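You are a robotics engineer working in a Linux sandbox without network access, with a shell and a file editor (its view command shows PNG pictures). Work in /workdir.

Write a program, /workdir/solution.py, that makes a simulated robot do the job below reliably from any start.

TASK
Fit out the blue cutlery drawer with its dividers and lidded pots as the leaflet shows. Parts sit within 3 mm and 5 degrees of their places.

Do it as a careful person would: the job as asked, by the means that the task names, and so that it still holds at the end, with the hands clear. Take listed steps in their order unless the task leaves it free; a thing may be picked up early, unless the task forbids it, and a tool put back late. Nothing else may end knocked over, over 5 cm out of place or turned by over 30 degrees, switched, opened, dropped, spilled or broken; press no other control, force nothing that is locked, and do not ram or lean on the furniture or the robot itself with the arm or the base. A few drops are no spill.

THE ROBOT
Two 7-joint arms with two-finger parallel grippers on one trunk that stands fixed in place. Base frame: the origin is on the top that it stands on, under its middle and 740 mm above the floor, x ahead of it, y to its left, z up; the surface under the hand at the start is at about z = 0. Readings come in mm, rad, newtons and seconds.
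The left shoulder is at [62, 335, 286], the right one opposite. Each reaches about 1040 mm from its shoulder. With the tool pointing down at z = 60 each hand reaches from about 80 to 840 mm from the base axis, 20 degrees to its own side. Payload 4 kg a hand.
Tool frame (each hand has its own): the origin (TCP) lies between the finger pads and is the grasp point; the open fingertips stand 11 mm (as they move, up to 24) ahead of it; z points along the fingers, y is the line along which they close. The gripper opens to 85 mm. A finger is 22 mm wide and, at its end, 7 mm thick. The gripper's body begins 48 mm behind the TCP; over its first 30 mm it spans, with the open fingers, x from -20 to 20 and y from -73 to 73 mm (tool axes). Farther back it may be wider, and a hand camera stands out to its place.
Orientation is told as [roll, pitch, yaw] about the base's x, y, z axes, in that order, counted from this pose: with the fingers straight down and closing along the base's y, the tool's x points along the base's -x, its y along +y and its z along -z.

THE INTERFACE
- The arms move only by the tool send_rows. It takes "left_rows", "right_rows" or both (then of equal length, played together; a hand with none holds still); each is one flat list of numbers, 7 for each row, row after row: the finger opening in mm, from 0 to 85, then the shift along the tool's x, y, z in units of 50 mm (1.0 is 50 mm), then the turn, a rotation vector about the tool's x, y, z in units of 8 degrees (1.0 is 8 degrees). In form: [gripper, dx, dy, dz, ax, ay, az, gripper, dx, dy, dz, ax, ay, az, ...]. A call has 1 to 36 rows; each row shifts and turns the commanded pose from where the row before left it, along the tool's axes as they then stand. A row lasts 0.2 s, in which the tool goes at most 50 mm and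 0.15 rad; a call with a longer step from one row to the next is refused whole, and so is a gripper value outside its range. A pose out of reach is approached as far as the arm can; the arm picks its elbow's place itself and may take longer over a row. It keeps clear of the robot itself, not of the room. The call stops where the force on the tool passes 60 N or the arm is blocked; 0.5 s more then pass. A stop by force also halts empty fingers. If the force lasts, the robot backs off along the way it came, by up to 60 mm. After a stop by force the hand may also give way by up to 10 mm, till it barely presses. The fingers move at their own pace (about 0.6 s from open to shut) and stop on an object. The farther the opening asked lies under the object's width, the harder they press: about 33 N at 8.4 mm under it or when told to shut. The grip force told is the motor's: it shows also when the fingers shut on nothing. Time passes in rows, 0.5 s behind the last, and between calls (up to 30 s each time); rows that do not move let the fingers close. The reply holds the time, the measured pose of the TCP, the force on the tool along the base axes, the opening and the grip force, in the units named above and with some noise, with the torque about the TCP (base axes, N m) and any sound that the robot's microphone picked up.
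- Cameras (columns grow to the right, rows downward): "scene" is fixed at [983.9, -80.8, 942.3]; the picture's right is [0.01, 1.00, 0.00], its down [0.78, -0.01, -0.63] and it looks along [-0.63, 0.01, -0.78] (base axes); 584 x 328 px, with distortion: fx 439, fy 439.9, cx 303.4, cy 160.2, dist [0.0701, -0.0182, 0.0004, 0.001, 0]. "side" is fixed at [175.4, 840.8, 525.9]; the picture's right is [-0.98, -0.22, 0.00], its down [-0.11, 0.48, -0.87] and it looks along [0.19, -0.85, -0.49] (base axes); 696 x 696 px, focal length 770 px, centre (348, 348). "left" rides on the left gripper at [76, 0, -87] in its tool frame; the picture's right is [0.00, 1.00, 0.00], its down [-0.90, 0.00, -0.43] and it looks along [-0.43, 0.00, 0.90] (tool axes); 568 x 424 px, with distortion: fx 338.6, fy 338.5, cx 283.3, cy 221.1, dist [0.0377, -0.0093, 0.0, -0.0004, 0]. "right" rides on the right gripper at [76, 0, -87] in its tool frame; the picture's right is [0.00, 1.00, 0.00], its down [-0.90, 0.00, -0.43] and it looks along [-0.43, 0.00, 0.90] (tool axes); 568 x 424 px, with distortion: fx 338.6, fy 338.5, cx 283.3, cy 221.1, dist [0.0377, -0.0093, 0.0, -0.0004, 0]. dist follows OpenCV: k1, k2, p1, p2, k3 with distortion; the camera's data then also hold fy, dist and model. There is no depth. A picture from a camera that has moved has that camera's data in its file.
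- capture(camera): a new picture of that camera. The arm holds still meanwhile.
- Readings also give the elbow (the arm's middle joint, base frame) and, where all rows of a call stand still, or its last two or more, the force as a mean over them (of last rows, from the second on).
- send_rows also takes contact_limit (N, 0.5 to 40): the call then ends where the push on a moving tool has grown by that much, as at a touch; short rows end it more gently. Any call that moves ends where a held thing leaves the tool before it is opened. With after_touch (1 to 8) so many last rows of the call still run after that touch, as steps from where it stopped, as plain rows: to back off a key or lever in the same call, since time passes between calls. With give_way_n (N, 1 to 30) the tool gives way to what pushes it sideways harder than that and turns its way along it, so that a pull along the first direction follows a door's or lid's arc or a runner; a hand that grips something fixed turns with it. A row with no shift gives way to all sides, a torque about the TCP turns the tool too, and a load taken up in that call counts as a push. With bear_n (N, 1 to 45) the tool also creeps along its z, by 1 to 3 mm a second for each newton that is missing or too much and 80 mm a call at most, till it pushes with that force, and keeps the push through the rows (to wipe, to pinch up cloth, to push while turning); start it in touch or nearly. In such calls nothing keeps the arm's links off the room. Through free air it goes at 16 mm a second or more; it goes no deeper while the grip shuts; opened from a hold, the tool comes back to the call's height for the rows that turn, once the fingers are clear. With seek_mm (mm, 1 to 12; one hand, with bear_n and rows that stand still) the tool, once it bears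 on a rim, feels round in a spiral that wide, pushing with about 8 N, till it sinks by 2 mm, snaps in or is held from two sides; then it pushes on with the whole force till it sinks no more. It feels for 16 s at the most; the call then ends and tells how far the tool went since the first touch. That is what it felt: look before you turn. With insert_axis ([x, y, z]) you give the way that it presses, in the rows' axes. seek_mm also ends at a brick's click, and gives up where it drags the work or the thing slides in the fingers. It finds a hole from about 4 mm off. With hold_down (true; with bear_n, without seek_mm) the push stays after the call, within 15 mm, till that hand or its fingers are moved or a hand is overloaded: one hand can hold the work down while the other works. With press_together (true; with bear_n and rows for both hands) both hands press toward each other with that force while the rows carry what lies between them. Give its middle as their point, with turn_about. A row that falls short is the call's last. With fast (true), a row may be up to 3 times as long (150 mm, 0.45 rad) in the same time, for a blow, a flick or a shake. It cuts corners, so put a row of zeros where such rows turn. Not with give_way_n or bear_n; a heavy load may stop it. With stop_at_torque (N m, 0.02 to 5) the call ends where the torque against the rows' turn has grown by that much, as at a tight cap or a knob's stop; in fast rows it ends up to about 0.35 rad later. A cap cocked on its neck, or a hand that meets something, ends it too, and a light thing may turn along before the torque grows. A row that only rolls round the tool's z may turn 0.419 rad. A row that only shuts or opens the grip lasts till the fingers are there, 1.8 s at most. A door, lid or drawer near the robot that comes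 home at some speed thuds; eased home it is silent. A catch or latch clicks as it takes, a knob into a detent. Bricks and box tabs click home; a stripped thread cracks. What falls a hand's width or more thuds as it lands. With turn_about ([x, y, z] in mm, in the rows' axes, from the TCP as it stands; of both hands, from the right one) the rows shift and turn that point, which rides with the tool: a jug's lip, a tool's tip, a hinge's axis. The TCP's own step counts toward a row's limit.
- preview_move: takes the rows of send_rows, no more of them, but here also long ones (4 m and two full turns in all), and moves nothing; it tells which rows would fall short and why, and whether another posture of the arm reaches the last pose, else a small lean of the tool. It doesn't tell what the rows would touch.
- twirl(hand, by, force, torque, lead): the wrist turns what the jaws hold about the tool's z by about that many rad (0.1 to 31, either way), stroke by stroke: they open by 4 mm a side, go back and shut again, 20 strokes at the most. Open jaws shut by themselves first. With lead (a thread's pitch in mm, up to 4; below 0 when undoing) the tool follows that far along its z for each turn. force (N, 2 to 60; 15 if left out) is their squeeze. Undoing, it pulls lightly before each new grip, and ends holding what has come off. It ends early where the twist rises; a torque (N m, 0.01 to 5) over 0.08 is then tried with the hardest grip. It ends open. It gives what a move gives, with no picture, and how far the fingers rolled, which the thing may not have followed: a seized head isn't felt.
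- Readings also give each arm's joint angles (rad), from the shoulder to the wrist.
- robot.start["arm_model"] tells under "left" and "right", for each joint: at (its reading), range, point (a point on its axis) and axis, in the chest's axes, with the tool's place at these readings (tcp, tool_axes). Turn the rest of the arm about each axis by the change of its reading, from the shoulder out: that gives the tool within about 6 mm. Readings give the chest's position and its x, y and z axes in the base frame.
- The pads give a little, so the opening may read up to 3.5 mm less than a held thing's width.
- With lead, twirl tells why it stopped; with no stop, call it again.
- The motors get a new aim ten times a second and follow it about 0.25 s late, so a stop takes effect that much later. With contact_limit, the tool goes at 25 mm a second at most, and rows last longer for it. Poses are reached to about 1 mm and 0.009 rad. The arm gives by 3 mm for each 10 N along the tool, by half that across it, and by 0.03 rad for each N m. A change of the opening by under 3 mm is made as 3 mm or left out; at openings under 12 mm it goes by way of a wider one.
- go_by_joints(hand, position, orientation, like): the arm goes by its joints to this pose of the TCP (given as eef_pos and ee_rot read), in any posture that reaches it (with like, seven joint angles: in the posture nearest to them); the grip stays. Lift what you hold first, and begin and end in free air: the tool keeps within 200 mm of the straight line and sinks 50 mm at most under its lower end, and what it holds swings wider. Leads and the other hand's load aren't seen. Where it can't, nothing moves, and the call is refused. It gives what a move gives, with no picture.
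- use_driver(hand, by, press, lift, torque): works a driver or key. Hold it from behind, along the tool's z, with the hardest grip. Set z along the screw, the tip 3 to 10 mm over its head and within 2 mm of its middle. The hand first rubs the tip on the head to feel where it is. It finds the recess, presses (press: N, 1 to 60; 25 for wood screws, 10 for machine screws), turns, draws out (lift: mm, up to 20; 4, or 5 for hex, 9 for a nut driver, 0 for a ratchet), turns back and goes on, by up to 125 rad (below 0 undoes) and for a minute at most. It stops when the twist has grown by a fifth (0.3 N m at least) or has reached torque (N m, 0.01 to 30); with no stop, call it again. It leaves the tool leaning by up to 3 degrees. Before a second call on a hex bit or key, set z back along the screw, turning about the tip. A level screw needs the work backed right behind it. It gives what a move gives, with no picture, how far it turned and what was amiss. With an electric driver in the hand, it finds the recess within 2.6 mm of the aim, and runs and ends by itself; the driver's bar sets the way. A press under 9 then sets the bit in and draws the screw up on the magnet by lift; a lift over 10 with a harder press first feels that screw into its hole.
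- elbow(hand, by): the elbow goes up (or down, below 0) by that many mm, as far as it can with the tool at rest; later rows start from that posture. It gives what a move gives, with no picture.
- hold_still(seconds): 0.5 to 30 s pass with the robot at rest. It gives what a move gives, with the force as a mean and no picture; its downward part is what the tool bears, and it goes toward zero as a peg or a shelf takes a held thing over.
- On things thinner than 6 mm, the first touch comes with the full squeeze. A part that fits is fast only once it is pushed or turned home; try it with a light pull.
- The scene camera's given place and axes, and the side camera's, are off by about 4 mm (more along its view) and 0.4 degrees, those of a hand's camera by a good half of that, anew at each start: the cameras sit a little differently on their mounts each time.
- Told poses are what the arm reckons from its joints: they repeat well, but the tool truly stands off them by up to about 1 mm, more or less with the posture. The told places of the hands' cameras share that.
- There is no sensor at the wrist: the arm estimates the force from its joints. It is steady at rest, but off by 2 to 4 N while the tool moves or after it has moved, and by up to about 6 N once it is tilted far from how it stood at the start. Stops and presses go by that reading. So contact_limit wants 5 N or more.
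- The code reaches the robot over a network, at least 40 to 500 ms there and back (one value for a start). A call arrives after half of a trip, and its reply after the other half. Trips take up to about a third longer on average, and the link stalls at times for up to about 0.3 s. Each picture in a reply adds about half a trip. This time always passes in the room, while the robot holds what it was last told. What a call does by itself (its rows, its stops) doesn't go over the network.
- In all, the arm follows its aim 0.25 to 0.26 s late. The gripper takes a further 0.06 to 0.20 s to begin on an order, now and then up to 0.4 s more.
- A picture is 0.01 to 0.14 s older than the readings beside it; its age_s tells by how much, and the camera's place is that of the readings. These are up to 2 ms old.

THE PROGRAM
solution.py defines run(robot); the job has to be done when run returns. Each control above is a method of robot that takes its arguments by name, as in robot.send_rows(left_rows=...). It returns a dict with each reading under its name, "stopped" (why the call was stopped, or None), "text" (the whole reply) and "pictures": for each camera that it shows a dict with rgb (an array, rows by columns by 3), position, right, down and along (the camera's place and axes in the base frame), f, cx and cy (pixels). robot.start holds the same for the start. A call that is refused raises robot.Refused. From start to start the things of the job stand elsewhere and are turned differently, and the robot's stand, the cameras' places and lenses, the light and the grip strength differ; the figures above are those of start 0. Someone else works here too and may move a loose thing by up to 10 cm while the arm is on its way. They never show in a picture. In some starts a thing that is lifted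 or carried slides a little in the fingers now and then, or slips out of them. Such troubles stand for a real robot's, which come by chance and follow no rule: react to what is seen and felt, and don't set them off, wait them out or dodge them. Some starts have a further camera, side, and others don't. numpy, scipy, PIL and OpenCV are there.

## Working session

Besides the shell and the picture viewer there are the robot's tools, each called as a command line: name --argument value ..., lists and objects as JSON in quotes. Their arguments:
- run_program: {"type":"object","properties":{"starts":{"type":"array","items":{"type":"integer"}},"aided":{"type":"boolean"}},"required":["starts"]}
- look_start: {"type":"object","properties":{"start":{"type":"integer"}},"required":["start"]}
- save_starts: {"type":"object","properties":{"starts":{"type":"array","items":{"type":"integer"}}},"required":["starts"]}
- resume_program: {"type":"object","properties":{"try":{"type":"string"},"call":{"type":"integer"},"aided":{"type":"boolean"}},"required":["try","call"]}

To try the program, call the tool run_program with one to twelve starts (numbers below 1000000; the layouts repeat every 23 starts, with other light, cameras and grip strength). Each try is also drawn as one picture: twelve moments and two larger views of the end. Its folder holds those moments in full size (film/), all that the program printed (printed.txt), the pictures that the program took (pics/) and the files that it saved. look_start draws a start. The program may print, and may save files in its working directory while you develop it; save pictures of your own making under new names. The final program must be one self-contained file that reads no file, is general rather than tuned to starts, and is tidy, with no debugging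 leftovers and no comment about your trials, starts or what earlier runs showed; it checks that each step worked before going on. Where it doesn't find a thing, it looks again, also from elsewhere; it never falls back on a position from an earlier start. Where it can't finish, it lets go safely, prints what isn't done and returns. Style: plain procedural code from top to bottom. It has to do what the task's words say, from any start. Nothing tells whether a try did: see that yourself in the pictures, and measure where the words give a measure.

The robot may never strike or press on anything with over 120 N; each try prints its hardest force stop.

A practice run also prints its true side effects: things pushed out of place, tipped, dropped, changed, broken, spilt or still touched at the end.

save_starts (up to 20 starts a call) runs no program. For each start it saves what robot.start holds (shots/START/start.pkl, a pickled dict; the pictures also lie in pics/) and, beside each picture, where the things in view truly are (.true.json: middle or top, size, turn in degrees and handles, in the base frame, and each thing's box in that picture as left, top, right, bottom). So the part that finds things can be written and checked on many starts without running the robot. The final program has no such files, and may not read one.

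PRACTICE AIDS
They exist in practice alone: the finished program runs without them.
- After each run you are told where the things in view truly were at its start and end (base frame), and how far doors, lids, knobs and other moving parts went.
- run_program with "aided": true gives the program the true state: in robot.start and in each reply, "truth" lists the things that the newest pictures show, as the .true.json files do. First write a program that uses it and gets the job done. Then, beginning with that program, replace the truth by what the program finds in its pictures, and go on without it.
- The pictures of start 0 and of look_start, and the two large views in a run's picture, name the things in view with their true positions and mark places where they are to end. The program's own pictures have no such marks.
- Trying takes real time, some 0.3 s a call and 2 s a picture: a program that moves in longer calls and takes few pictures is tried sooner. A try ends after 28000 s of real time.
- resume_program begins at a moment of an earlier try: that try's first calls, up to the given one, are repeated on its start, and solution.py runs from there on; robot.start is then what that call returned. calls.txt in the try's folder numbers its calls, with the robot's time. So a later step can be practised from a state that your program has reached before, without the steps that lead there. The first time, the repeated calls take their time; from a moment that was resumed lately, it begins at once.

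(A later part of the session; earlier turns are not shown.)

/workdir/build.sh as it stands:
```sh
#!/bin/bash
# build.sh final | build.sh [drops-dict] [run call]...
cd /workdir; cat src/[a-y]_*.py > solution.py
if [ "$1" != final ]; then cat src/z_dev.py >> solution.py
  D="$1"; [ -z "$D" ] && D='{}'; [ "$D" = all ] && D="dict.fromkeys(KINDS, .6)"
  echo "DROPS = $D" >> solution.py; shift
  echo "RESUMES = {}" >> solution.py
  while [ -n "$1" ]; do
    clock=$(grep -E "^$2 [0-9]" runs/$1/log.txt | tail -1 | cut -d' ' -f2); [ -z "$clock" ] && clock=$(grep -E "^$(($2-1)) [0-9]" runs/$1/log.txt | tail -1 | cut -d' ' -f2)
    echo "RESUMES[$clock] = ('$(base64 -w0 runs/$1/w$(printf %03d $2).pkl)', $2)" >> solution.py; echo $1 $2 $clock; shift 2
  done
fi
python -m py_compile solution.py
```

View /workdir/pics/a.png

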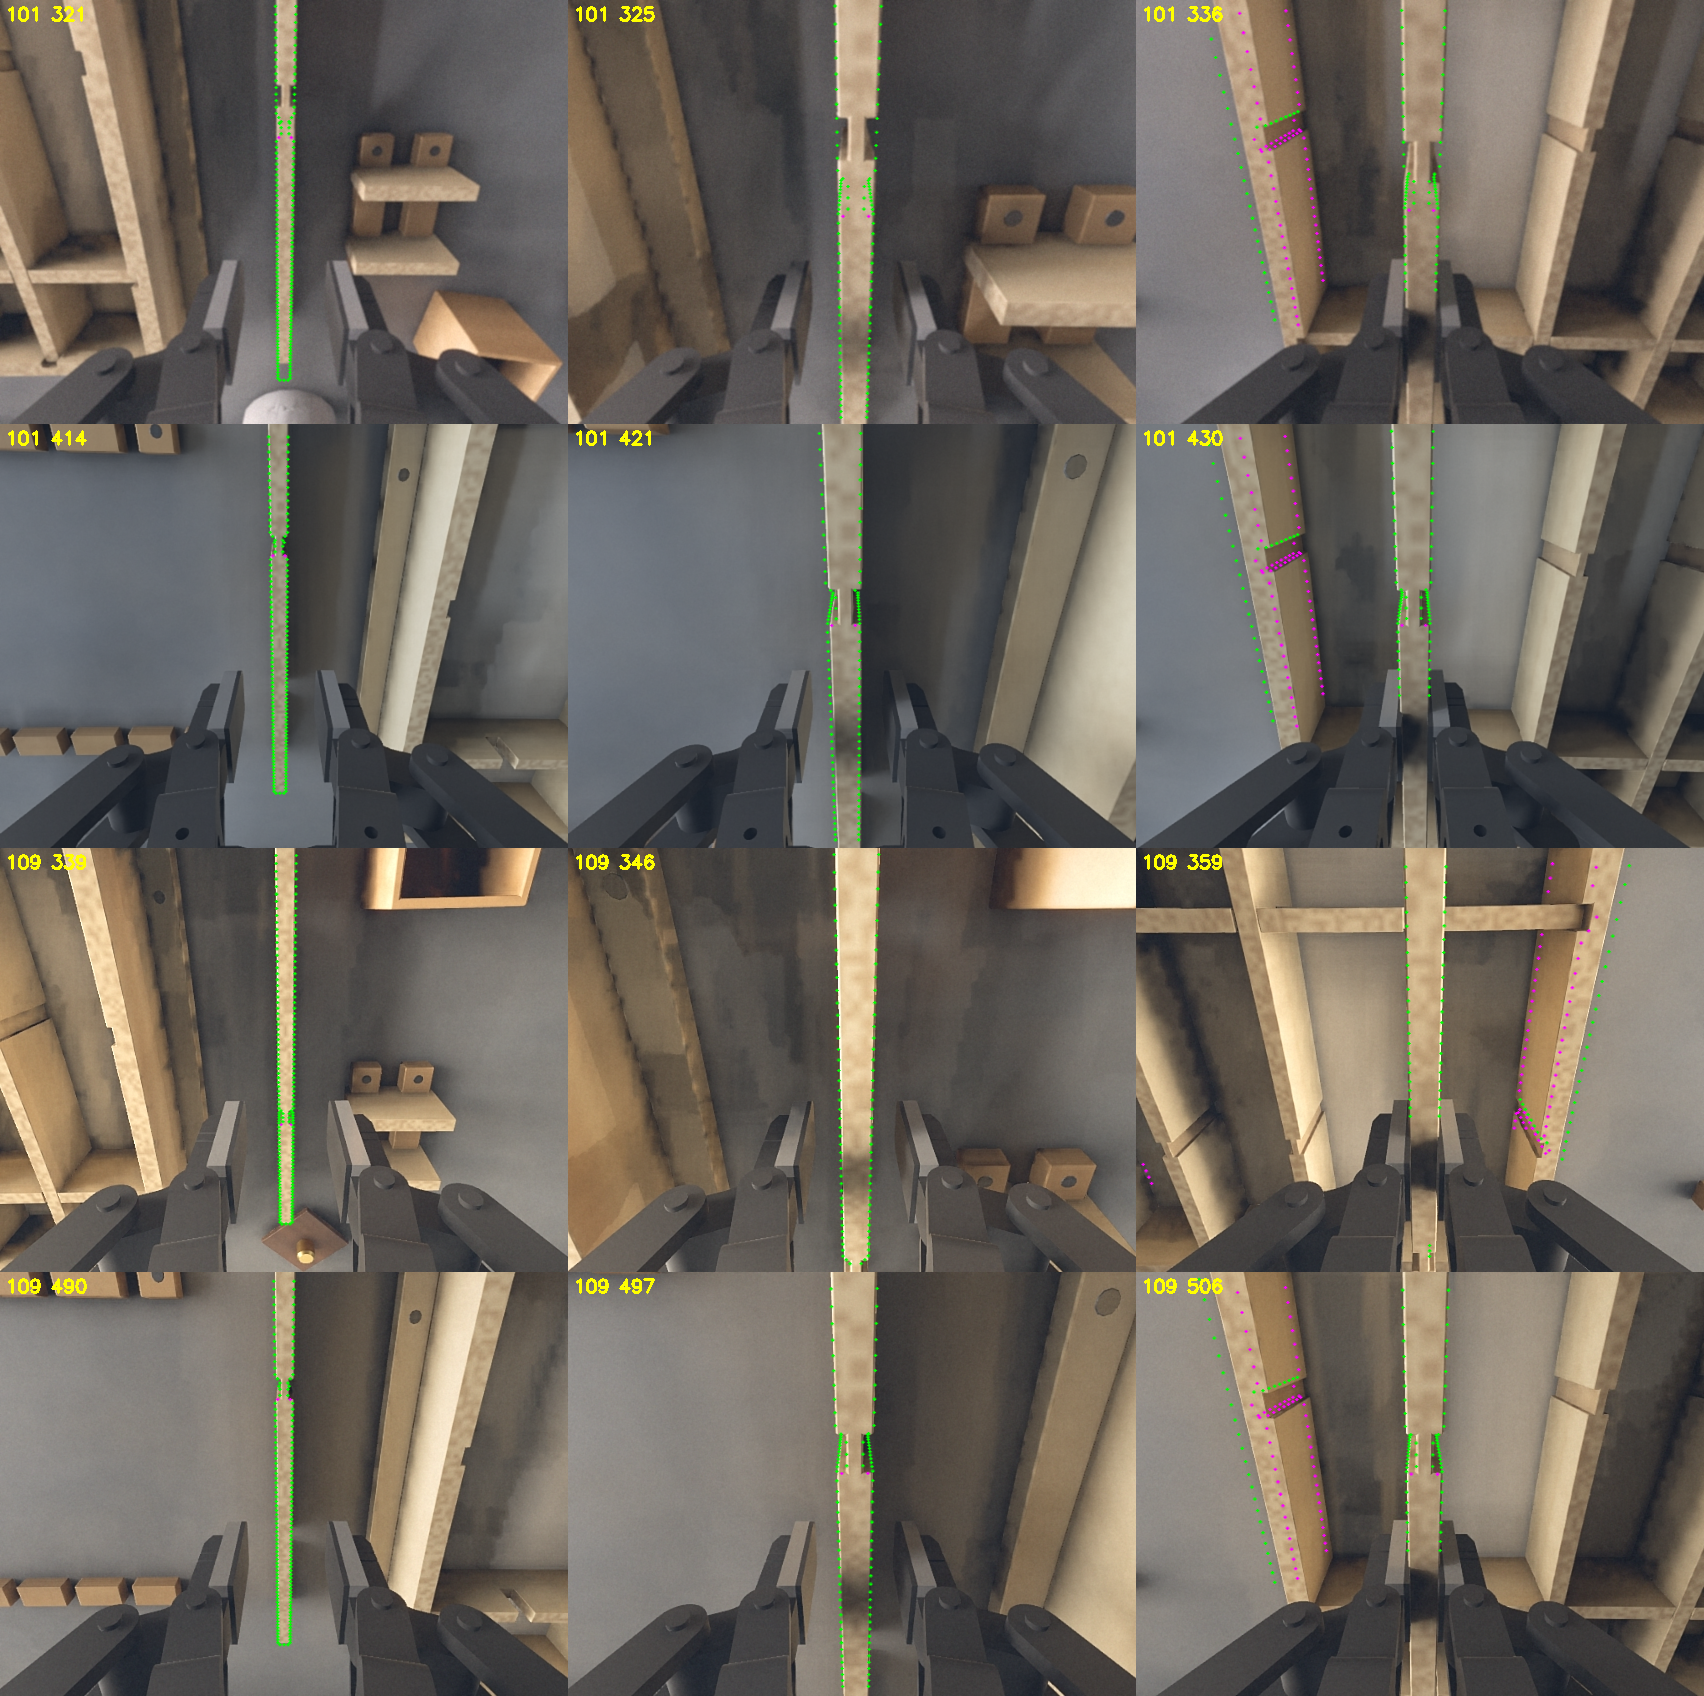

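```bash
cd /workdir/src && wc -l *.py | tail -50; cat build.sh; cat k_hand.py
```

```text
  168 a_head.py
  115 b_model.py
  227 c_vision.py
   31 d_find.py
  171 d_hunt.py
  178 e_arm.py
   99 f_plan.py
   75 g_look.py
  165 k_hand.py
  265 m_rescue.py
  140 r_run.py
  137 z_dev.py
 1771 total
# ------------------------------------------------------------------ taking a part and putting it in
# A way tells which thing is held by which hand, with which grip (the tool's pose in the
# thing's frame), how wide the thing is there and how far the jaws open for it.

def confirm(thing, shot, spread, capture=3):
    thing['pose'] = fit([shot], thing, spread, thing['pose'] @ frame(middle_of(thing['kind'])), capture)[0]
    value = likeness(shot, thing)
    if value is not None and value < .35 and not state['ways']:
        raise Trouble('the %s is not where it was' % thing['kind'])


def see_drawer(shot, spread, capture):
    """Measure the drawer anew; what is in it goes with it."""
    drawer = things[0]
    change = fit([shot], drawer, spread, capture=capture)[0] @ inv(drawer['pose'])
    for thing in things:
        if thing['home']:
            thing['pose'] = change @ thing['pose']


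def holds(way):
    return abs(gap(way['hand']) - way['width']) < 4


def see_held(way, shot, longest_slide):
    """Measure how the part sits in the fingers, and how far it has slid down in them."""
    thing, pose = way['thing'], shot['tool']
    if not holds(way):
        raise Trouble('the %s has slipped out of the fingers' % thing['kind'])
    up, across = upward(pose), pose[:3, 1]
    pivot = frame(pose[:3, 3], np.array([np.cross(across, up), across, up]).T)
    along, turn = {'lid': (1, .04), 'pot': (1, .003)}.get(thing['kind'], (0, .003))
    as_taken, found = raised(pose @ way['held'], way['slid'], up), []
    for slide in np.arange(0, longest_slide + 1, 3):
        thing['pose'] = raised(as_taken, -slide, up)
        thing['pose'] = fit([shot], thing, (along, 1, 1.5 * (slide > 0), 0, 0, turn), pivot, capture=2)[0]
        slid = (as_taken - thing['pose'])[:3, 3] @ up
        if slide == 0 or slid > 2:
            found.append(((likeness(shot, thing) or 0) - .06 * (slide > 0), slid, thing['pose']))
    _, way['slid'], thing['pose'] = max(found, key=lambda entry: entry[0])
    way['held'] = inv(pose) @ thing['pose']


def close_on(way, back, spread):
    """From where the hand looks at the part, go in against the direction back and grip it."""
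    thing, hand = way['thing'], way['hand']
    confirm(thing, look(hand), spread)
    if glide(hand, raised(taking_pose(way), 60, back), 10):
        raise Trouble('the hand was stopped on its way to the %s' % thing['kind'])
    settle(hand, raised(taking_pose(way), 50, back))
    if glide(hand, taking_pose(way), 3, contact_limit=10):
        state['failed'].append(taking_pose(way))
        raise Trouble('the fingers met something on their way to the %s' % thing['kind'])
    confirm(thing, look(hand), np.minimum(spread, (1.5, 1.5, 1.5, .01, .01, .01)))
    glide(hand, taking_pose(way))
    jaws(hand, 0)
    way.update(start=tool(hand), slid=0)
    state['ways'].append(way)
    if not holds(way):
        state['failed'].append(way['start'])
        raise Trouble('the fingers missed the %s' % thing['kind'])
    off = inv(tool(hand)) @ thing['pose'] @ way['grip']
    left_off = np.append(off[:3, 3], turn_between(np.eye(4), off)) * [1, 0, 1, 0, 1, 0]   # the jaws centre it
    way['held'] = nudge(left_off) @ inv(way['grip'])


def take(way, spread):
    thing, hand = way['thing'], way['hand']
    state['part'] = thing
    up = upward(taking_pose(way))
    travel(hand, raised(taking_pose(way), 100, up))
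    jaws(hand, way['opening'])
    close_on(way, up, spread)


def lift(way, height):
    if shift(way['hand'], height * upward(tool(way['hand'])), 10) or not holds(way):
        raise Trouble('the %s could not be lifted' % way['thing']['kind'])


def release(way, back):
    """Open the jaws and draw the hand back."""
    jaws(way['hand'], way['opening'] if holds(way) else state['opening'][way['hand']])
    state['ways'][:] = [other for other in state['ways'] if other is not way]
    if shift(way['hand'], back):
        raise Trouble('the hand was stopped as it drew back')


def lay_down(way, pose):
    """Lower what the hand holds onto the place that this pose of the tool gives it, and let go."""
    travel(way['hand'], raised(pose, 45))
    touched = shift(way['hand'], (0, 0, -58), 2, contact_limit=6) and holds(way)
    release(way, 110 * upward(pose))
    return touched


def press(thing, hand):
    """Press a part home with the fingertips, and tell whether its top then is where it should be."""
    opening, point = KINDS[thing['kind']]['press']
    jaws(hand, opening)
    axes = tool(hand)[:3, :3]
    lowest = axes @ (-np.clip(220 * axes[2, 0], -11, 11), 0, tip_ahead(opening))
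    goal = frame(apply(thing['pose'], point) - lowest, axes)
    glide(hand, raised(goal, 55))
    for limit in (10, 22):
        glide(hand, raised(goal, -10), 2, contact_limit=limit)
        too_high = tool(hand)[2, 3] - goal[2, 3]
        note('press', inv(goal) @ tool(hand))
        if too_high < 1.5:
            break
    glide(hand, raised(goal, 100))
    return -2.5 < too_high < 2


def make_sure(thing, hand, step, place, felt_home):
    """With the hand over a part's place in the drawer, check by touch and by sight that the part is home."""
    kind, drawer = thing['kind'], things[0]
    thing['pose'] = drawer['pose'] @ place
    if not felt_home:
        step['pressed'] = True
        if not press(thing, hand):
            raise Trouble('the %s is not down in its place' % kind)
    thing['home'], shot = step, look(hand)
    see_drawer(shot, (1, 1, 0, 0, 0, .002), 2)
    confirm(thing, shot, (1, 1, 0, 0, 0, .015) if kind in ('pot', 'lid') else (.1, .1, 0, 0, 0, 0))
    note('final', inv(drawer['pose'] @ place) @ thing['pose'])
    state['part'] = None


def put_in(way, step):
    """Take a standing part, carry it low to its place in the drawer and let it down there."""
    thing, hand, drawer = way['thing'], way['hand'], things[0]
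    kind, place = thing['kind'], inv(drawer['pose']) @ way['goal']
    depth, grip_depth = step['rim'] - place[2, 3], KINDS[kind]['press'][1][2] - KINDS[kind]['tips']

    def over(height):
        return raised(drawer['pose'] @ place, height) @ inv(way['held'])

    def left_to_go():
        return tool(hand)[2, 3] - over(0)[2, 3]

    see_drawer(look_from(hand, raised(way['goal'] @ way['grip'], 150)), (3, 3, 0, 0, 0, .01), 4)
    take(way, ON_TABLE)
    see_held(way, look(hand), 0)
    lift(way, CARRY_HEIGHT)
    carry(hand, over(CARRY_HEIGHT - place[2, 3]))
    see_held(way, look(hand), grip_depth)
    glide(hand, over(depth + 15), 5, contact_limit=8)
    shot = look(hand)
    see_held(way, shot, grip_depth)
    see_drawer(shot, (.5, .5, 0, 0, 0, .001), 1.5)
    settle(hand, over(depth + 7))
    note('aim', inv(drawer['pose'] @ place) @ tool(hand) @ way['held'])
    if not shift(hand, (0, 0, -12), 1, contact_limit=5):
        shift(hand, (0, 0, -left_to_go() - way['slid'] - 4), 2, contact_limit=10)
    note('down', inv(drawer['pose'] @ place) @ tool(hand) @ way['held'])
    if holds(way) and left_to_go() > 2.5:
        send(hand, [[0] * 7] * 2, bear_n=15, seek_mm=3, insert_axis=(-UP @ tool(hand)[:3, :3]).tolist())
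        note('sought', inv(drawer['pose'] @ place) @ tool(hand) @ way['held'])
    if holds(way) and left_to_go() > 30:
        raise Trouble('the %s does not go in' % kind)
    felt_home = holds(way) and abs(left_to_go()) < 2 and way['slid'] < 1
    release(way, 110 * UP)
    step['pressed'] = False
    make_sure(thing, hand, step, place, felt_home)cat: build.sh: No such file or directory
```

```bash
cd /workdir/src && cat a_head.py b_model.py c_vision.py
```

```text
"""Fit out the cutlery drawer with its dividers and lidded pots, as the leaflet shows.

Every thing is found by fitting a model of its edges to the pictures of the hand cameras.
Lengths are in mm, angles in rad unless said otherwise, and poses are 4 x 4 matrices in the
base frame. The drawer's frame lies on the table under the middle of its inside, with x
toward the blue front. A part's frame lies in the middle of its underside, with x along it.
"""
import contextlib
import functools
import itertools

import cv2
import numpy as np
from numpy.linalg import inv, norm
from scipy.spatial.transform import Rotation

# ------------------------------------------------------------------ the kit and the leaflet

FLOOR, WALL_TOP, DIVIDER_TOP, POT_TOP = 8., 57.3, 53., 72.

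DRAWER_BOXES = [[(-146.5, 146.5), (-145.5, 145.5), (0, FLOOR)], [(146.5, 164), (-173, 173), (0, 79.5)]]
for side in (-1, 1):
    DRAWER_BOXES.append([(side * 138.5, side * 146.5), (-145.5, 145.5), (FLOOR, WALL_TOP)])
    DRAWER_BOXES.append([(-138.5, 138.5), (side * 137.5, side * 145.5), (FLOOR, WALL_TOP)])
    for span in ((-137.5, -74), (-64, -5), (5, 64), (74, 137.5)):
        DRAWER_BOXES.append([(side * 134.5, side * 138.5), span, (FLOOR, WALL_TOP)])
    for span in ((-134.5, -75), (-65, 40), (50, 134.5)):
        DRAWER_BOXES.append([span, (side * 133.5, side * 137.5), (FLOOR, WALL_TOP)])

BOARD = (-4.5, 4.5)
SQUARE = (-28.5, 28.5)
BOTH_SIDES = ((-27, -6), (6, 27))

# boxes, unmarked: the shape, with and without edges to fit. top: the height of the outline
# that is searched for. turns: how many ways round it is the same. width, opening, tips: the
# jaws' gap on it, their gap on the way to it, and the height that the fingertips go down to.
# press: the jaws' gap with which it is pressed home, and the point where they do so.
KINDS = {
    'drawer': dict(
        boxes=DRAWER_BOXES,
        unmarked=[[(-166, 146.5), span, (0, 14)] for span in ((-169, -145.5), (145.5, 169))],
        top=WALL_TOP, turns=1),
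    'long stand': dict(
        boxes=[[x, y, (0, 12.5)] for x in ((-121, -101), (101, 121)) for y in BOTH_SIDES]),
    'short stand': dict(
        boxes=[[x, y, (0, 12.5)] for x in ((-28, -8), (8, 28)) for y in BOTH_SIDES]),
    'cross divider': dict(
        boxes=[[(-137, 137), BOARD, (0, 22.5)]]
        + [[span, BOARD, (22.5, 45)] for span in ((-137, -74), (-64, -5), (5, 64), (74, 137))],
        top=45, turns=2, width=9, opening=30, tips=15, press=(0, (25, 0, 45))),
    'long divider': dict(
        boxes=[[span, BOARD, (0, 45)] for span in ((-138, -75), (-65, 40), (50, 138))]
        + [[(-75, -65), BOARD, (22.5, 45)], [(40, 50), (-2, 2), (0, 45)]],
        top=45, turns=1, width=9, opening=30, tips=15, press=(0, (0, 0, 45))),
    'short divider': dict(
        boxes=[[(-32, 32), BOARD, (0, 45)]],
        top=45, turns=2, width=9, opening=30, tips=19, press=(0, (0, 0, 45))),
    'pot': dict(
        boxes=[[SQUARE, SQUARE, (0, 4)]]
        + [[SQUARE, span, (4, 64)] for span in ((-28.5, -24.5), (24.5, 28.5))]
        + [[span, SQUARE, (4, 64)] for span in ((-28.5, -24.5), (24.5, 28.5))],
        top=64, turns=4, width=57, opening=78, tips=52, press=(46, (0, 0, 64))),
    'lid': dict(
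        boxes=[[SQUARE, SQUARE, (5, 10)], [(-23.5, 23.5), (-23.5, 23.5), (0, 5)]],
        unmarked=[[(-8, 8), (-8, 8), (10, 26)]],
        top=10, turns=4, width=16, opening=40, tips=12.5, press=(0, (0, 0, 26))),
}

# The leaflet's steps: the kind, its places (x, y, turn in degrees) in the drawer, the height
# of its underside when it is home, and the height at which it first meets a rim.
STEPS = [
    ('cross divider', [(-70, 0, 90)], FLOOR, WALL_TOP),
    ('long divider', [(0, -69, 0), (0, 0, 0), (0, 69, 0)], FLOOR, WALL_TOP),
    ('short divider', [(45, 103.5, 90), (45, 34.5, 90)], FLOOR, WALL_TOP),
    ('pot', [(-104.5, -34.5, 0), (-104.5, -103.5, 0)], FLOOR, WALL_TOP),
    ('lid', [(-104.5, -34.5, 0), (-104.5, -103.5, 0)], POT_TOP - 5, POT_TOP),
]

LONG_KINDS = ('cross divider', 'long divider')
HANDS = ('left', 'right')
FINGERS_DOWN = np.diag([-1., 1., -1.])
UP = np.array([0., 0., 1.])
TRAVEL_HEIGHT = 220.    # of the tool, on its way over everything on the table
CARRY_HEIGHT = 96.      # of a part's underside, on its way to the drawer
TURNING_HEIGHT = 280.   # of the tool, where a fallen part is turned upright
MOST_ROUNDS = 60        # of taking, putting in or looking for a part, before the job is given up

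state = {}      # the robot, its latest readings, and what each hand is doing
things = []     # every thing that has been found: kind, model, pose


class Trouble(Exception):
    """A step did not work, and is to be begun anew."""


class Stuck(Exception):
    """The job can't go on."""


# ------------------------------------------------------------------ poses

def unit(vectors):
    return vectors / np.maximum(norm(vectors, axis=-1, keepdims=True), 1e-9)


def spin(vector):
    return cv2.Rodrigues(np.asarray(vector, float))[0]


def frame(place=(0, 0, 0), axes=np.eye(3)):
    pose = np.eye(4)
    pose[:3, :3], pose[:3, 3] = axes, place
    return pose


def nudge(six):
    return frame(six[:3], spin(six[3:]))


def flat(x, y, turn=0., z=0.):
    return frame((x, y, z), spin((0, 0, turn)))


def raised(pose, by, way=UP):
    return frame(by * way) @ pose


def at_height(pose, z):
    return raised(pose, z - pose[2, 3])


def aloft(pose, height=TRAVEL_HEIGHT):
    return at_height(pose, max(pose[2, 3], height))


def apply(pose, points):
    return np.asarray(points, float) @ pose[:3, :3].T + pose[:3, 3]


def turn_between(a, b):
    """The rotation vector from pose a to pose b, in a's axes."""
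    return Rotation.from_matrix(a[:3, :3].T @ b[:3, :3]).as_rotvec()


def distance(a, b):
    return norm(a[:3, 3] - b[:3, 3])


def heading(pose):
    return np.arctan2(pose[1, 0], pose[0, 0])


def tool_pose(x, y, z, turn=0., lean=0.):
    """Fingers down and the camera toward +x, then leaned to raise the camera and turned (degrees)."""
    axes = spin((0, 0, np.radians(turn) + np.pi)) @ spin((0, np.radians(lean), 0)) @ FINGERS_DOWN
    return frame((x, y, z), axes)


def same_poses(thing, pose):
    """All poses in which the thing looks as it does in this one."""
    turns = KINDS[thing['kind']]['turns']
    return [pose @ flat(0, 0, 2 * np.pi * k / turns) for k in range(turns)]


def nearest_twin(thing, pose, like):
    return min(same_poses(thing, pose), key=lambda twin: norm(turn_between(twin, like)))


# ------------------------------------------------------------------ models made of boxes

RING = np.array([(np.cos(angle), np.sin(angle), 0) for angle in np.arange(12) * np.pi / 6])
SQUARE_RING = RING / np.abs(RING).max(1, keepdims=True)


def inside(boxes, points):
    return ((points[:, None] > boxes[:, :, 0]) & (points[:, None] < boxes[:, :, 1])).all(2).any(1)


def face_width(boxes, point, normal, across):
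    """How far the face with this normal runs on from a point on its edge."""
    steps = np.arange(.25, 40, .5)
    on_face = point + steps[:, None] * across
    runs = inside(boxes, on_face - .1 * normal) & ~inside(boxes, on_face + .1 * normal)
    return steps[np.argmin(np.append(runs[:-1], False))]


def edge_model(kind):
    """Points along the edges of a kind's boxes, each with its two faces' normals and extents."""
    boxes = np.sort(np.array(KINDS[kind]['boxes'], float), 2)
    whole = np.sort(np.array(KINDS[kind]['boxes'] + KINDS[kind].get('unmarked', []), float), 2)
    spacing = {'drawer': 6, 'short divider': 2, 'lid': 2}.get(kind, 3)
    axes, rows, shares = np.eye(3), [], []
    quarters = list(itertools.product((-1, 1), (-1, 1)))
    for k in range(3):
        i, j = (k + 1) % 3, (k + 2) % 3
        stations = np.arange(boxes[:, k].min() + .25, boxes[:, k].max(), .5)
        for a, b in itertools.product(np.unique(boxes[:, i]), np.unique(boxes[:, j])):
            line = stations[:, None] * axes[k] + a * axes[i] + b * axes[j]
            filled = np.array([inside(boxes, line + .1 * (p * axes[i] + q * axes[j])) for p, q in quarters]).T
            for run in np.split(np.arange(len(line)), np.flatnonzero((filled[1:] != filled[:-1]).any(1)) + 1):
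                pattern = filled[run[0]]
                if pattern.sum() not in ((1, 3) if kind == 'drawer' else (1,)):
                    continue
                outward = -1 if pattern.sum() == 1 else 1
                p, q = quarters[np.argmax(pattern == (outward < 0))]
                n1, n2 = outward * p * axes[i], outward * q * axes[j]
                middle, length = line[run].mean(0), len(run) / 2
                f1 = outward * n2 * face_width(boxes, middle, n1, outward * n2)
                f2 = outward * n1 * face_width(boxes, middle, n2, outward * n1)
                count = max(1, int(length / spacing))
                for along in (np.arange(count) - (count - 1) / 2) * spacing:
                    rows.append([middle + along * axes[k], axes[k], n1, n2, f1, f2])
                    shares.append(count ** -.5)
    if kind == 'lid':       # the rim of the round knob
        for out in [*RING, *apply(flat(0, 0, np.pi / 12), RING)]:
            rows.append([7.6 * out + 26 * UP, np.cross(UP, out), UP, out, -15 * out, -15 * UP])
            shares.append(.4)
    rows = np.array(rows)
    if 'divider' in kind:   # the ends taper toward the foot
        x, _, z = rows[:, 0].T
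        rows[:, 0, 0] -= np.sign(x) * (np.abs(x) == boxes[:, 0].max()) * np.maximum(2 - z / 5, 0)
    return dict(boxes=whole, points=rows[:, 0], along=rows[:, 1], normals=rows[:, 2:4], faces=rows[:, 4:6],
                shares=np.array(shares))


MODELS = {kind: edge_model(kind) for kind in KINDS}


def tip_ahead(gap):
    """How far the fingertips stand ahead of the TCP at this opening."""
    return np.sqrt(57 ** 2 - (gap / 2 - 6) ** 2) - 32.7


def finger_boxes(gap):
    tip, half = tip_ahead(gap), gap / 2
    one = np.array([[(-11, 11), (half, half + 7), (tip - 14, tip)],
                    [(-11, 11), (half, half + 15), (tip - 38, tip - 14)],
                    [(-19, 19), (half - 1, half + 22), (tip - 75, tip - 37)],
                    [(-16, 16), (half + 12, min(half + 55, 75)), (-90, tip - 46)]])
    other = one.copy()
    other[:, 1] = -one[:, 1, ::-1]
    return np.vstack([one, other])


def hand_boxes(gap):
    """The fingers, the gripper's body, its camera and the wrist, in the tool's frame."""
    return np.array([*finger_boxes(gap), [(-20, 20), (-40, 40), (-80, -48)], [(-38, 38), (-45, 45), (-150, -55)],
                     [(50, 105), (-40, 40), (-125, -70)], [(-42, 42), (-42, 42), (-330, -150)]])


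def points_in(boxes, spacing):
    grids = [np.meshgrid(*(np.linspace(low, high, int((high - low) / spacing) + 2) for low, high in box)) for box in boxes]
    return np.vstack([np.stack(grid, -1).reshape(-1, 3) for grid in grids])


def bounds(boxes):
    return np.stack([boxes[:, :, 0].min(0), boxes[:, :, 1].max(0)], 1)[None]


def away_from(boxes, points):
    """How far each point is from the nearest box; less than zero inside one."""
    beyond = np.maximum(boxes[:, :, 0] - points[:, None], points[:, None] - boxes[:, :, 1])
    return (norm(np.maximum(beyond, 0), axis=2) + np.minimum(beyond.max(2), 0)).min(1)


def first_hits(boxes, eye, rays):
    """After how many of its own lengths each ray from the eye meets one of the boxes."""
    rays = np.where(np.abs(rays) < 1e-9, 1e-9, rays)[:, None]
    low, high = (boxes[:, :, 0] - eye) / rays, (boxes[:, :, 1] - eye) / rays
    enter, leave = np.minimum(low, high).max(2), np.maximum(low, high).min(2)
    return np.where((enter < leave) & (leave > 0), enter, np.inf).min(1)


def hits_on(screens, eye, rays):
    """The same for boxes that each come with a pose, and with an eye and rays in the base frame."""
    hits = np.full(len(rays), np.inf)
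    for boxes, pose in screens:
        start, ways = apply(inv(pose), eye), rays @ pose[:3, :3]
        near = first_hits(bounds(boxes), start, ways) < hits
        hits[near] = np.minimum(hits[near], first_hits(boxes, start, ways[near]))
    return hits


# ------------------------------------------------------------------ seeing

COLUMN = np.array([[(-42., 42), (-42, 42), (0, 340)]])
ON_PLATE = np.vstack([SQUARE_RING * half + (0, 0, z) for half, z in
                      ((14, 10.2), (20, 10.2), (26, 10.2), (28.7, 7.5), (26, 4.8), (19, -.2), (9, -.2))])
ON_KNOB = np.vstack([RING * 3 + (0, 0, 26.2)] + [RING[::3] * 8.2 + (0, 0, z) for z in (17, 21)])
LIGHT_AND_COLOUR = np.float32([[.6, 1.5, .4], [.6, 0, -.8], [.6, -1.5, .4]])


def make_shot(hand, picture, tool, screens):
    """A picture, with maps of where it shows wood of any kind, the lids' walnut and their knobs' brass."""
    def over_grey(values):
        return np.float32(values - np.percentile(values, 35))

    rgb = picture['rgb'].astype(np.float32)
    rgb *= 100 / max(rgb.mean(), 20)
    red, green, blue = cv2.split(cv2.GaussianBlur(rgb, (0, 0), 1.))
    warmth, yellow = (over_grey((colour - blue) / (red + green + blue + 30)) for colour in (red, green))
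    brass = np.clip(np.minimum(warmth - .07, 2 * yellow - .075) / .02, 0, 1)
    red, green, blue = (np.maximum(colour - np.percentile(colour, .1), 0) for colour in cv2.split(cv2.GaussianBlur(rgb, (0, 0), 1.5)))
    redness, purple = (values / (red + green + blue + 25) for values in (red - green, red - 2 * green + blue))
    walnut = np.float32(np.clip((purple - np.median(purple)) / .02 - .5, 0, 1) * np.clip(over_grey(redness) / .025 - .6, 0, 1))
    return dict(picture, hand=hand, tool=tool, screens=screens,
                image=rgb @ LIGHT_AND_COLOUR, warmth=warmth, walnut=walnut, brass=brass)


def camera(shot):
    return shot['tool'] @ state['mount'][shot['hand']]


def pixels(shot, points):
    """Where points given in the camera's frame fall in its picture."""
    depth = np.maximum(points[..., 2], 1.)
    x, y = np.clip(points[..., 0] / depth, -1.5, 1.5), np.clip(points[..., 1] / depth, -1.5, 1.5)
    k1, k2, p1, p2, k3 = shot.get('dist', np.zeros(5))
    r = x * x + y * y
    swell = 1 + r * (k1 + r * (k2 + r * k3))
    x, y = x * swell + 2 * p1 * x * y + p2 * (r + 2 * x * x), y * swell + p1 * (r + 2 * y * y) + 2 * p2 * x * y
    return np.stack([shot['cx'] + shot['f'] * x, shot['cy'] + shot.get('fy', shot['f']) * y], -1)


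def in_picture(shot, spots, margin=5):
    height, width = shot['warmth'].shape
    return (spots > margin).all(-1) & (spots < [width - 1 - margin, height - 1 - margin]).all(-1)


def sample(image, spots):
    spots = spots.astype(np.float32)
    return cv2.remap(image, spots[..., 0], spots[..., 1], cv2.INTER_LINEAR, borderMode=cv2.BORDER_REPLICATE)


def screened(shot, points, but=None):
    """Which points (base frame) the robot or a known thing hides from the camera."""
    screens = shot['screens'] + [(MODELS[thing['kind']]['boxes'] + [-.5, .5], thing['pose']) for thing in things if thing is not but]
    eye = camera(shot)[:3, 3]
    return hits_on(screens, eye, points - eye) < 1


def edges_in_sight(shot, thing, view):
    """The thing's edge points that the picture shows, when view is its pose in the camera's frame.

    Gives their numbers, their normals in the picture, whether they lie on the thing's outline,
    and whether another edge runs so close that the two blur into one.
    """
    model = MODELS[thing['kind']]
    points, eye = model['points'], inv(view)[:3, 3]
    ahead = apply(view, points)
    spots = pixels(shot, ahead)
    along = pixels(shot, apply(view, points + model['along'])) - spots
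    scale = norm(along, axis=1)
    normals = along[:, ::-1] * [1, -1] / np.maximum(scale, 1e-6)[:, None]
    facing = np.einsum('nkj,nj->nk', model['normals'], eye - points) > 0
    far_sides = pixels(shot, apply(view, points[:, None] + model['faces'])) - spots[:, None]
    widths = np.einsum('nkj,nj->nk', far_sides, normals)
    blurred, outline = (facing & (np.abs(widths) < 3)).any(1), ~facing.all(1)
    seen = (ahead[:, 2] > 20) & in_picture(shot, spots) & facing.any(1) & (outline | ~blurred)
    seen &= scale * ahead[:, 2] / shot['f'] > .25
    seen[seen] = first_hits(model['boxes'], eye, (points + .15 * model['normals'].sum(1) - eye)[seen]) > 1
    seen[seen] = ~screened(shot, apply(camera(shot), ahead[seen]), thing)
    normals *= np.where(outline, -np.sign((widths * facing).sum(1)), 1)[:, None]
    return np.flatnonzero(seen), normals[seen], outline[seen], blurred[seen]


def edge_offsets(shot, spots, normals, reach):
    """How far along each normal the clearest near edge lies (px), and how clear it is (0 to 1)."""
    steps = np.arange(-np.ceil(reach) - 2, np.ceil(reach) + 2.01, .5)
    across = spots[:, None] + steps[None, :, None] * normals[:, None]
    along = (normals[:, ::-1] * [1, -1])[:, None]
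    profile = sum(sample(shot['image'], across + k * along) for k in range(-2, 3)) / 5
    slope = norm(profile[:, 4:] + profile[:, 3:-1] - profile[:, 1:-3] - profile[:, :-4], axis=2) / 3
    steps = steps[2:-2]
    peaks = (slope[:, 1:-1] >= slope[:, :-2]) & (slope[:, 1:-1] > slope[:, 2:])
    merit = peaks * slope[:, 1:-1] * np.exp(-(steps[1:-1] / reach) ** 2)
    rows, best = np.arange(len(spots)), merit.argmax(1) + 1
    before, peak, after = slope[rows, best - 1], slope[rows, best], slope[rows, best + 1]
    offsets = steps[best] + .25 * (before - after) / np.minimum(before - 2 * peak + after, -1e-6)
    found = merit.max(1) > 0
    return offsets * found, np.clip(peak / 10, 0, 1) ** 2 * found


def fit(shots, thing, spread, pivot=None, capture=3., mount_spread=(0,) * 6):
    """Fit the thing's edges to the pictures, starting from its pose.

    spread tells how unsure that pose is along and about the pivot's axes (the thing's own, if
    none is given); capture is how far off an edge may be. With mount_spread, the error of the
    camera's mount is fitted too. Gives the pose, and how far the mount must be put right.
    """
    points = MODELS[thing['kind']]['points']
    pivot = thing['pose'] if pivot is None else pivot
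    rest = inv(pivot) @ thing['pose']
    spread = np.array([*spread, *mount_spread], float)
    free = np.flatnonzero(spread)
    x = np.zeros(12)

    def view(shot, x):
        change = x * spread
        return inv(camera(shot) @ nudge(change[6:])) @ pivot @ nudge(change[:6]) @ rest

    for share in (1, .7, .45, .3, 0, 0):
        errors, slopes, weights, limits = [], [], [], []
        for shot in shots:
            numbers, normals, outline, blurred = edges_in_sight(shot, thing, view(shot, x))
            if len(numbers) < 6:
                continue
            ahead = apply(view(shot, x), points[numbers])
            spots = pixels(shot, ahead)
            reach = np.clip(share * capture * shot['f'] / np.median(ahead[:, 2]), 2, 30)
            offsets, clear = edge_offsets(shot, spots, normals, reach)
            moved = [pixels(shot, apply(view(shot, x + 1e-3 * np.eye(12)[k]), points[numbers])) for k in free]
            slopes.append(((np.array(moved) - spots) * normals).sum(2).T / 1e-3)
            errors.append(-offsets)
            weights.append(clear * np.where(blurred, .2, 1) * np.where(outline | (share < .5), 1, .1))
            limits.append(np.full(len(numbers), reach / 3))
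        if not errors:
            break
        errors, slopes, weights, limits = map(np.concatenate, (errors, slopes, weights, limits))
        step = np.zeros(len(free))
        for slack in (3, 2, 1, 1, 1, 1):
            trust = weights / (1 + ((errors + slopes @ step) / (slack * limits)) ** 2) ** 2 / .25
            step = -np.linalg.solve(slopes.T * trust @ slopes + np.eye(len(free)), slopes.T * trust @ errors + x[free])
        x[free] += step
    return pivot @ nudge((x * spread)[:6]) @ rest, nudge((x * spread)[6:])


def colour_share(shot, thing, points, colour, if_hidden=1.):
    """What share of these points on the thing shows a colour."""
    view = inv(camera(shot)) @ thing['pose']
    eye, spots = inv(view)[:3, 3], pixels(shot, apply(view, points))
    seen = in_picture(shot, spots) & (first_hits(MODELS[thing['kind']]['boxes'], eye, points - eye) > 1)
    seen &= ~screened(shot, apply(thing['pose'], points), thing)
    return sample(shot[colour], spots[None, seen]).mean() if seen.sum() > 1 else if_hidden


def likeness(shot, thing):
    """How well the picture bears the thing out (0 to 1), or None if it hardly shows its place."""
    model = MODELS[thing['kind']]
    view = inv(camera(shot)) @ thing['pose']
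    numbers, normals, outline, blurred = edges_in_sight(shot, thing, view)
    if outline.sum() < 20:
        return None
    spots = pixels(shot, apply(view, model['points'][numbers]))
    offsets, clear = edge_offsets(shot, spots, normals, 3)
    hits = np.minimum(3 * clear, 1) * np.exp(-(offsets / np.where(blurred, 2, 1.3)) ** 4)
    weights = model['shares'][numbers] * np.where(outline, 1, .3)
    if thing['kind'] == 'lid':
        colour = min(1, colour_share(shot, thing, ON_PLATE, 'walnut') / .85) ** 2
        colour *= min(1, .3 + 1.2 * colour_share(shot, thing, ON_KNOB, 'brass'))
    else:
        colour = min(1, np.mean(sample(shot['warmth'], (spots - 2 * normals)[None, outline]) > .02) / .6)
    return np.average(hits, weights=weights) * colour


def overall_likeness(shots, thing):
    """The mean likeness in the two pictures that show the thing best."""
    values = sorted(value for value in (likeness(shot, thing) for shot in shots) if value is not None)
    return np.mean(values[-2:]) if values else 0.


def outline_spots(shots, kind, area, count):
    """Likely poses of a kind within an area (x0, x1, y0, y1).

    The pictures are laid onto the level of the kind's top, where its outline has its true shape.
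    """
    model, top = MODELS[kind], KINDS[kind]['top']
    cell = 3. if kind == 'drawer' else 2.
    chosen = np.isclose(model['points'][:, 2], top) & (model['normals'][:, :, 2].sum(1) == 1)
    points, along, shares = model['points'][chosen], model['along'][chosen], model['shares'][chosen]
    inward = model['faces'][chosen].sum(1) * [1, 1, 0]
    inward /= norm(inward, axis=1)[:, None]
    radius = int(norm(points[:, :2], axis=1).max() / cell) + 5
    xs, ys = (np.arange(low - radius * cell, high + radius * cell, cell) for low, high in (area[:2], area[2:]))
    level = np.stack(np.broadcast_arrays(xs[:, None], ys, top), -1)
    layers, views = np.zeros((3, len(xs), len(ys)), np.float32), 0
    for shot in shots:
        spots = pixels(shot, apply(inv(camera(shot)), level))
        eye, coarse = camera(shot)[:3, 3], level[::3, ::3]
        behind = eye + (coarse - eye) * (eye[2] - FLOOR - 1) / (eye[2] - top)
        covered = screened(shot, behind.reshape(-1, 3)).reshape(coarse.shape[:2])
        valid = in_picture(shot, spots) & ~covered.repeat(3, 0).repeat(3, 1)[:len(xs), :len(ys)]
        laid = cv2.GaussianBlur(sample(cv2.GaussianBlur(shot['image'], (0, 0), .8), spots), (0, 0), .6)
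        dx, dy = cv2.Sobel(laid, cv2.CV_32F, 0, 1) / 8, cv2.Sobel(laid, cv2.CV_32F, 1, 0) / 8
        power = (dx * dx + dy * dy).sum(2) + 9 ** 2
        layers += valid * np.array([(dy * dy - dx * dx).sum(2) / power, -2 * (dx * dy).sum(2) / power,
                                    np.clip(sample(shot['warmth'], spots) / .04, 0, 1)])
        views = views + valid
    layers /= np.maximum(views, 1).astype(np.float32)
    best, best_turn = np.zeros(layers.shape[1:]), np.zeros(layers.shape[1:])
    for turn in np.arange(0, 2 * np.pi / max(KINDS[kind]['turns'], 2), min(.08, 1.6 / radius)):
        angles = 2 * (np.arctan2(along[:, 1], along[:, 0]) + turn)
        sums = []
        for layer, where, values in ((0, points, np.cos(angles)), (1, points, np.sin(angles)),
                                     (2, points + 2 * inward, 1), (2, points - 5 * inward, 1)):
            kernel = np.zeros((2 * radius + 1,) * 2, np.float32)
            np.add.at(kernel, tuple(np.rint(apply(flat(0, 0, turn), where)[:, :2] / cell + radius).astype(int).T), values * shares)
            sums.append(cv2.filter2D(layers[layer], -1, kernel / shares.sum(), borderType=cv2.BORDER_CONSTANT))
        score = (sums[0] + sums[1]) * sums[2] * (1 - .3 * sums[3])
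        best_turn[score > best] = turn
        best = np.maximum(best, score)
    best[:radius] = best[-radius:] = best[:, :radius] = best[:, -radius:] = 0
    poses = []
    while len(poses) < count and best.max() > .12:
        i, j = np.unravel_index(best.argmax(), best.shape)
        poses.append(flat(xs[i], ys[j], best_turn[i, j]))
        best[(np.abs(apply(inv(poses[-1]), level)[..., :2]) < np.maximum(.6 * points[:, :2].max(0), 7)).all(2)] = 0
    return poses
```

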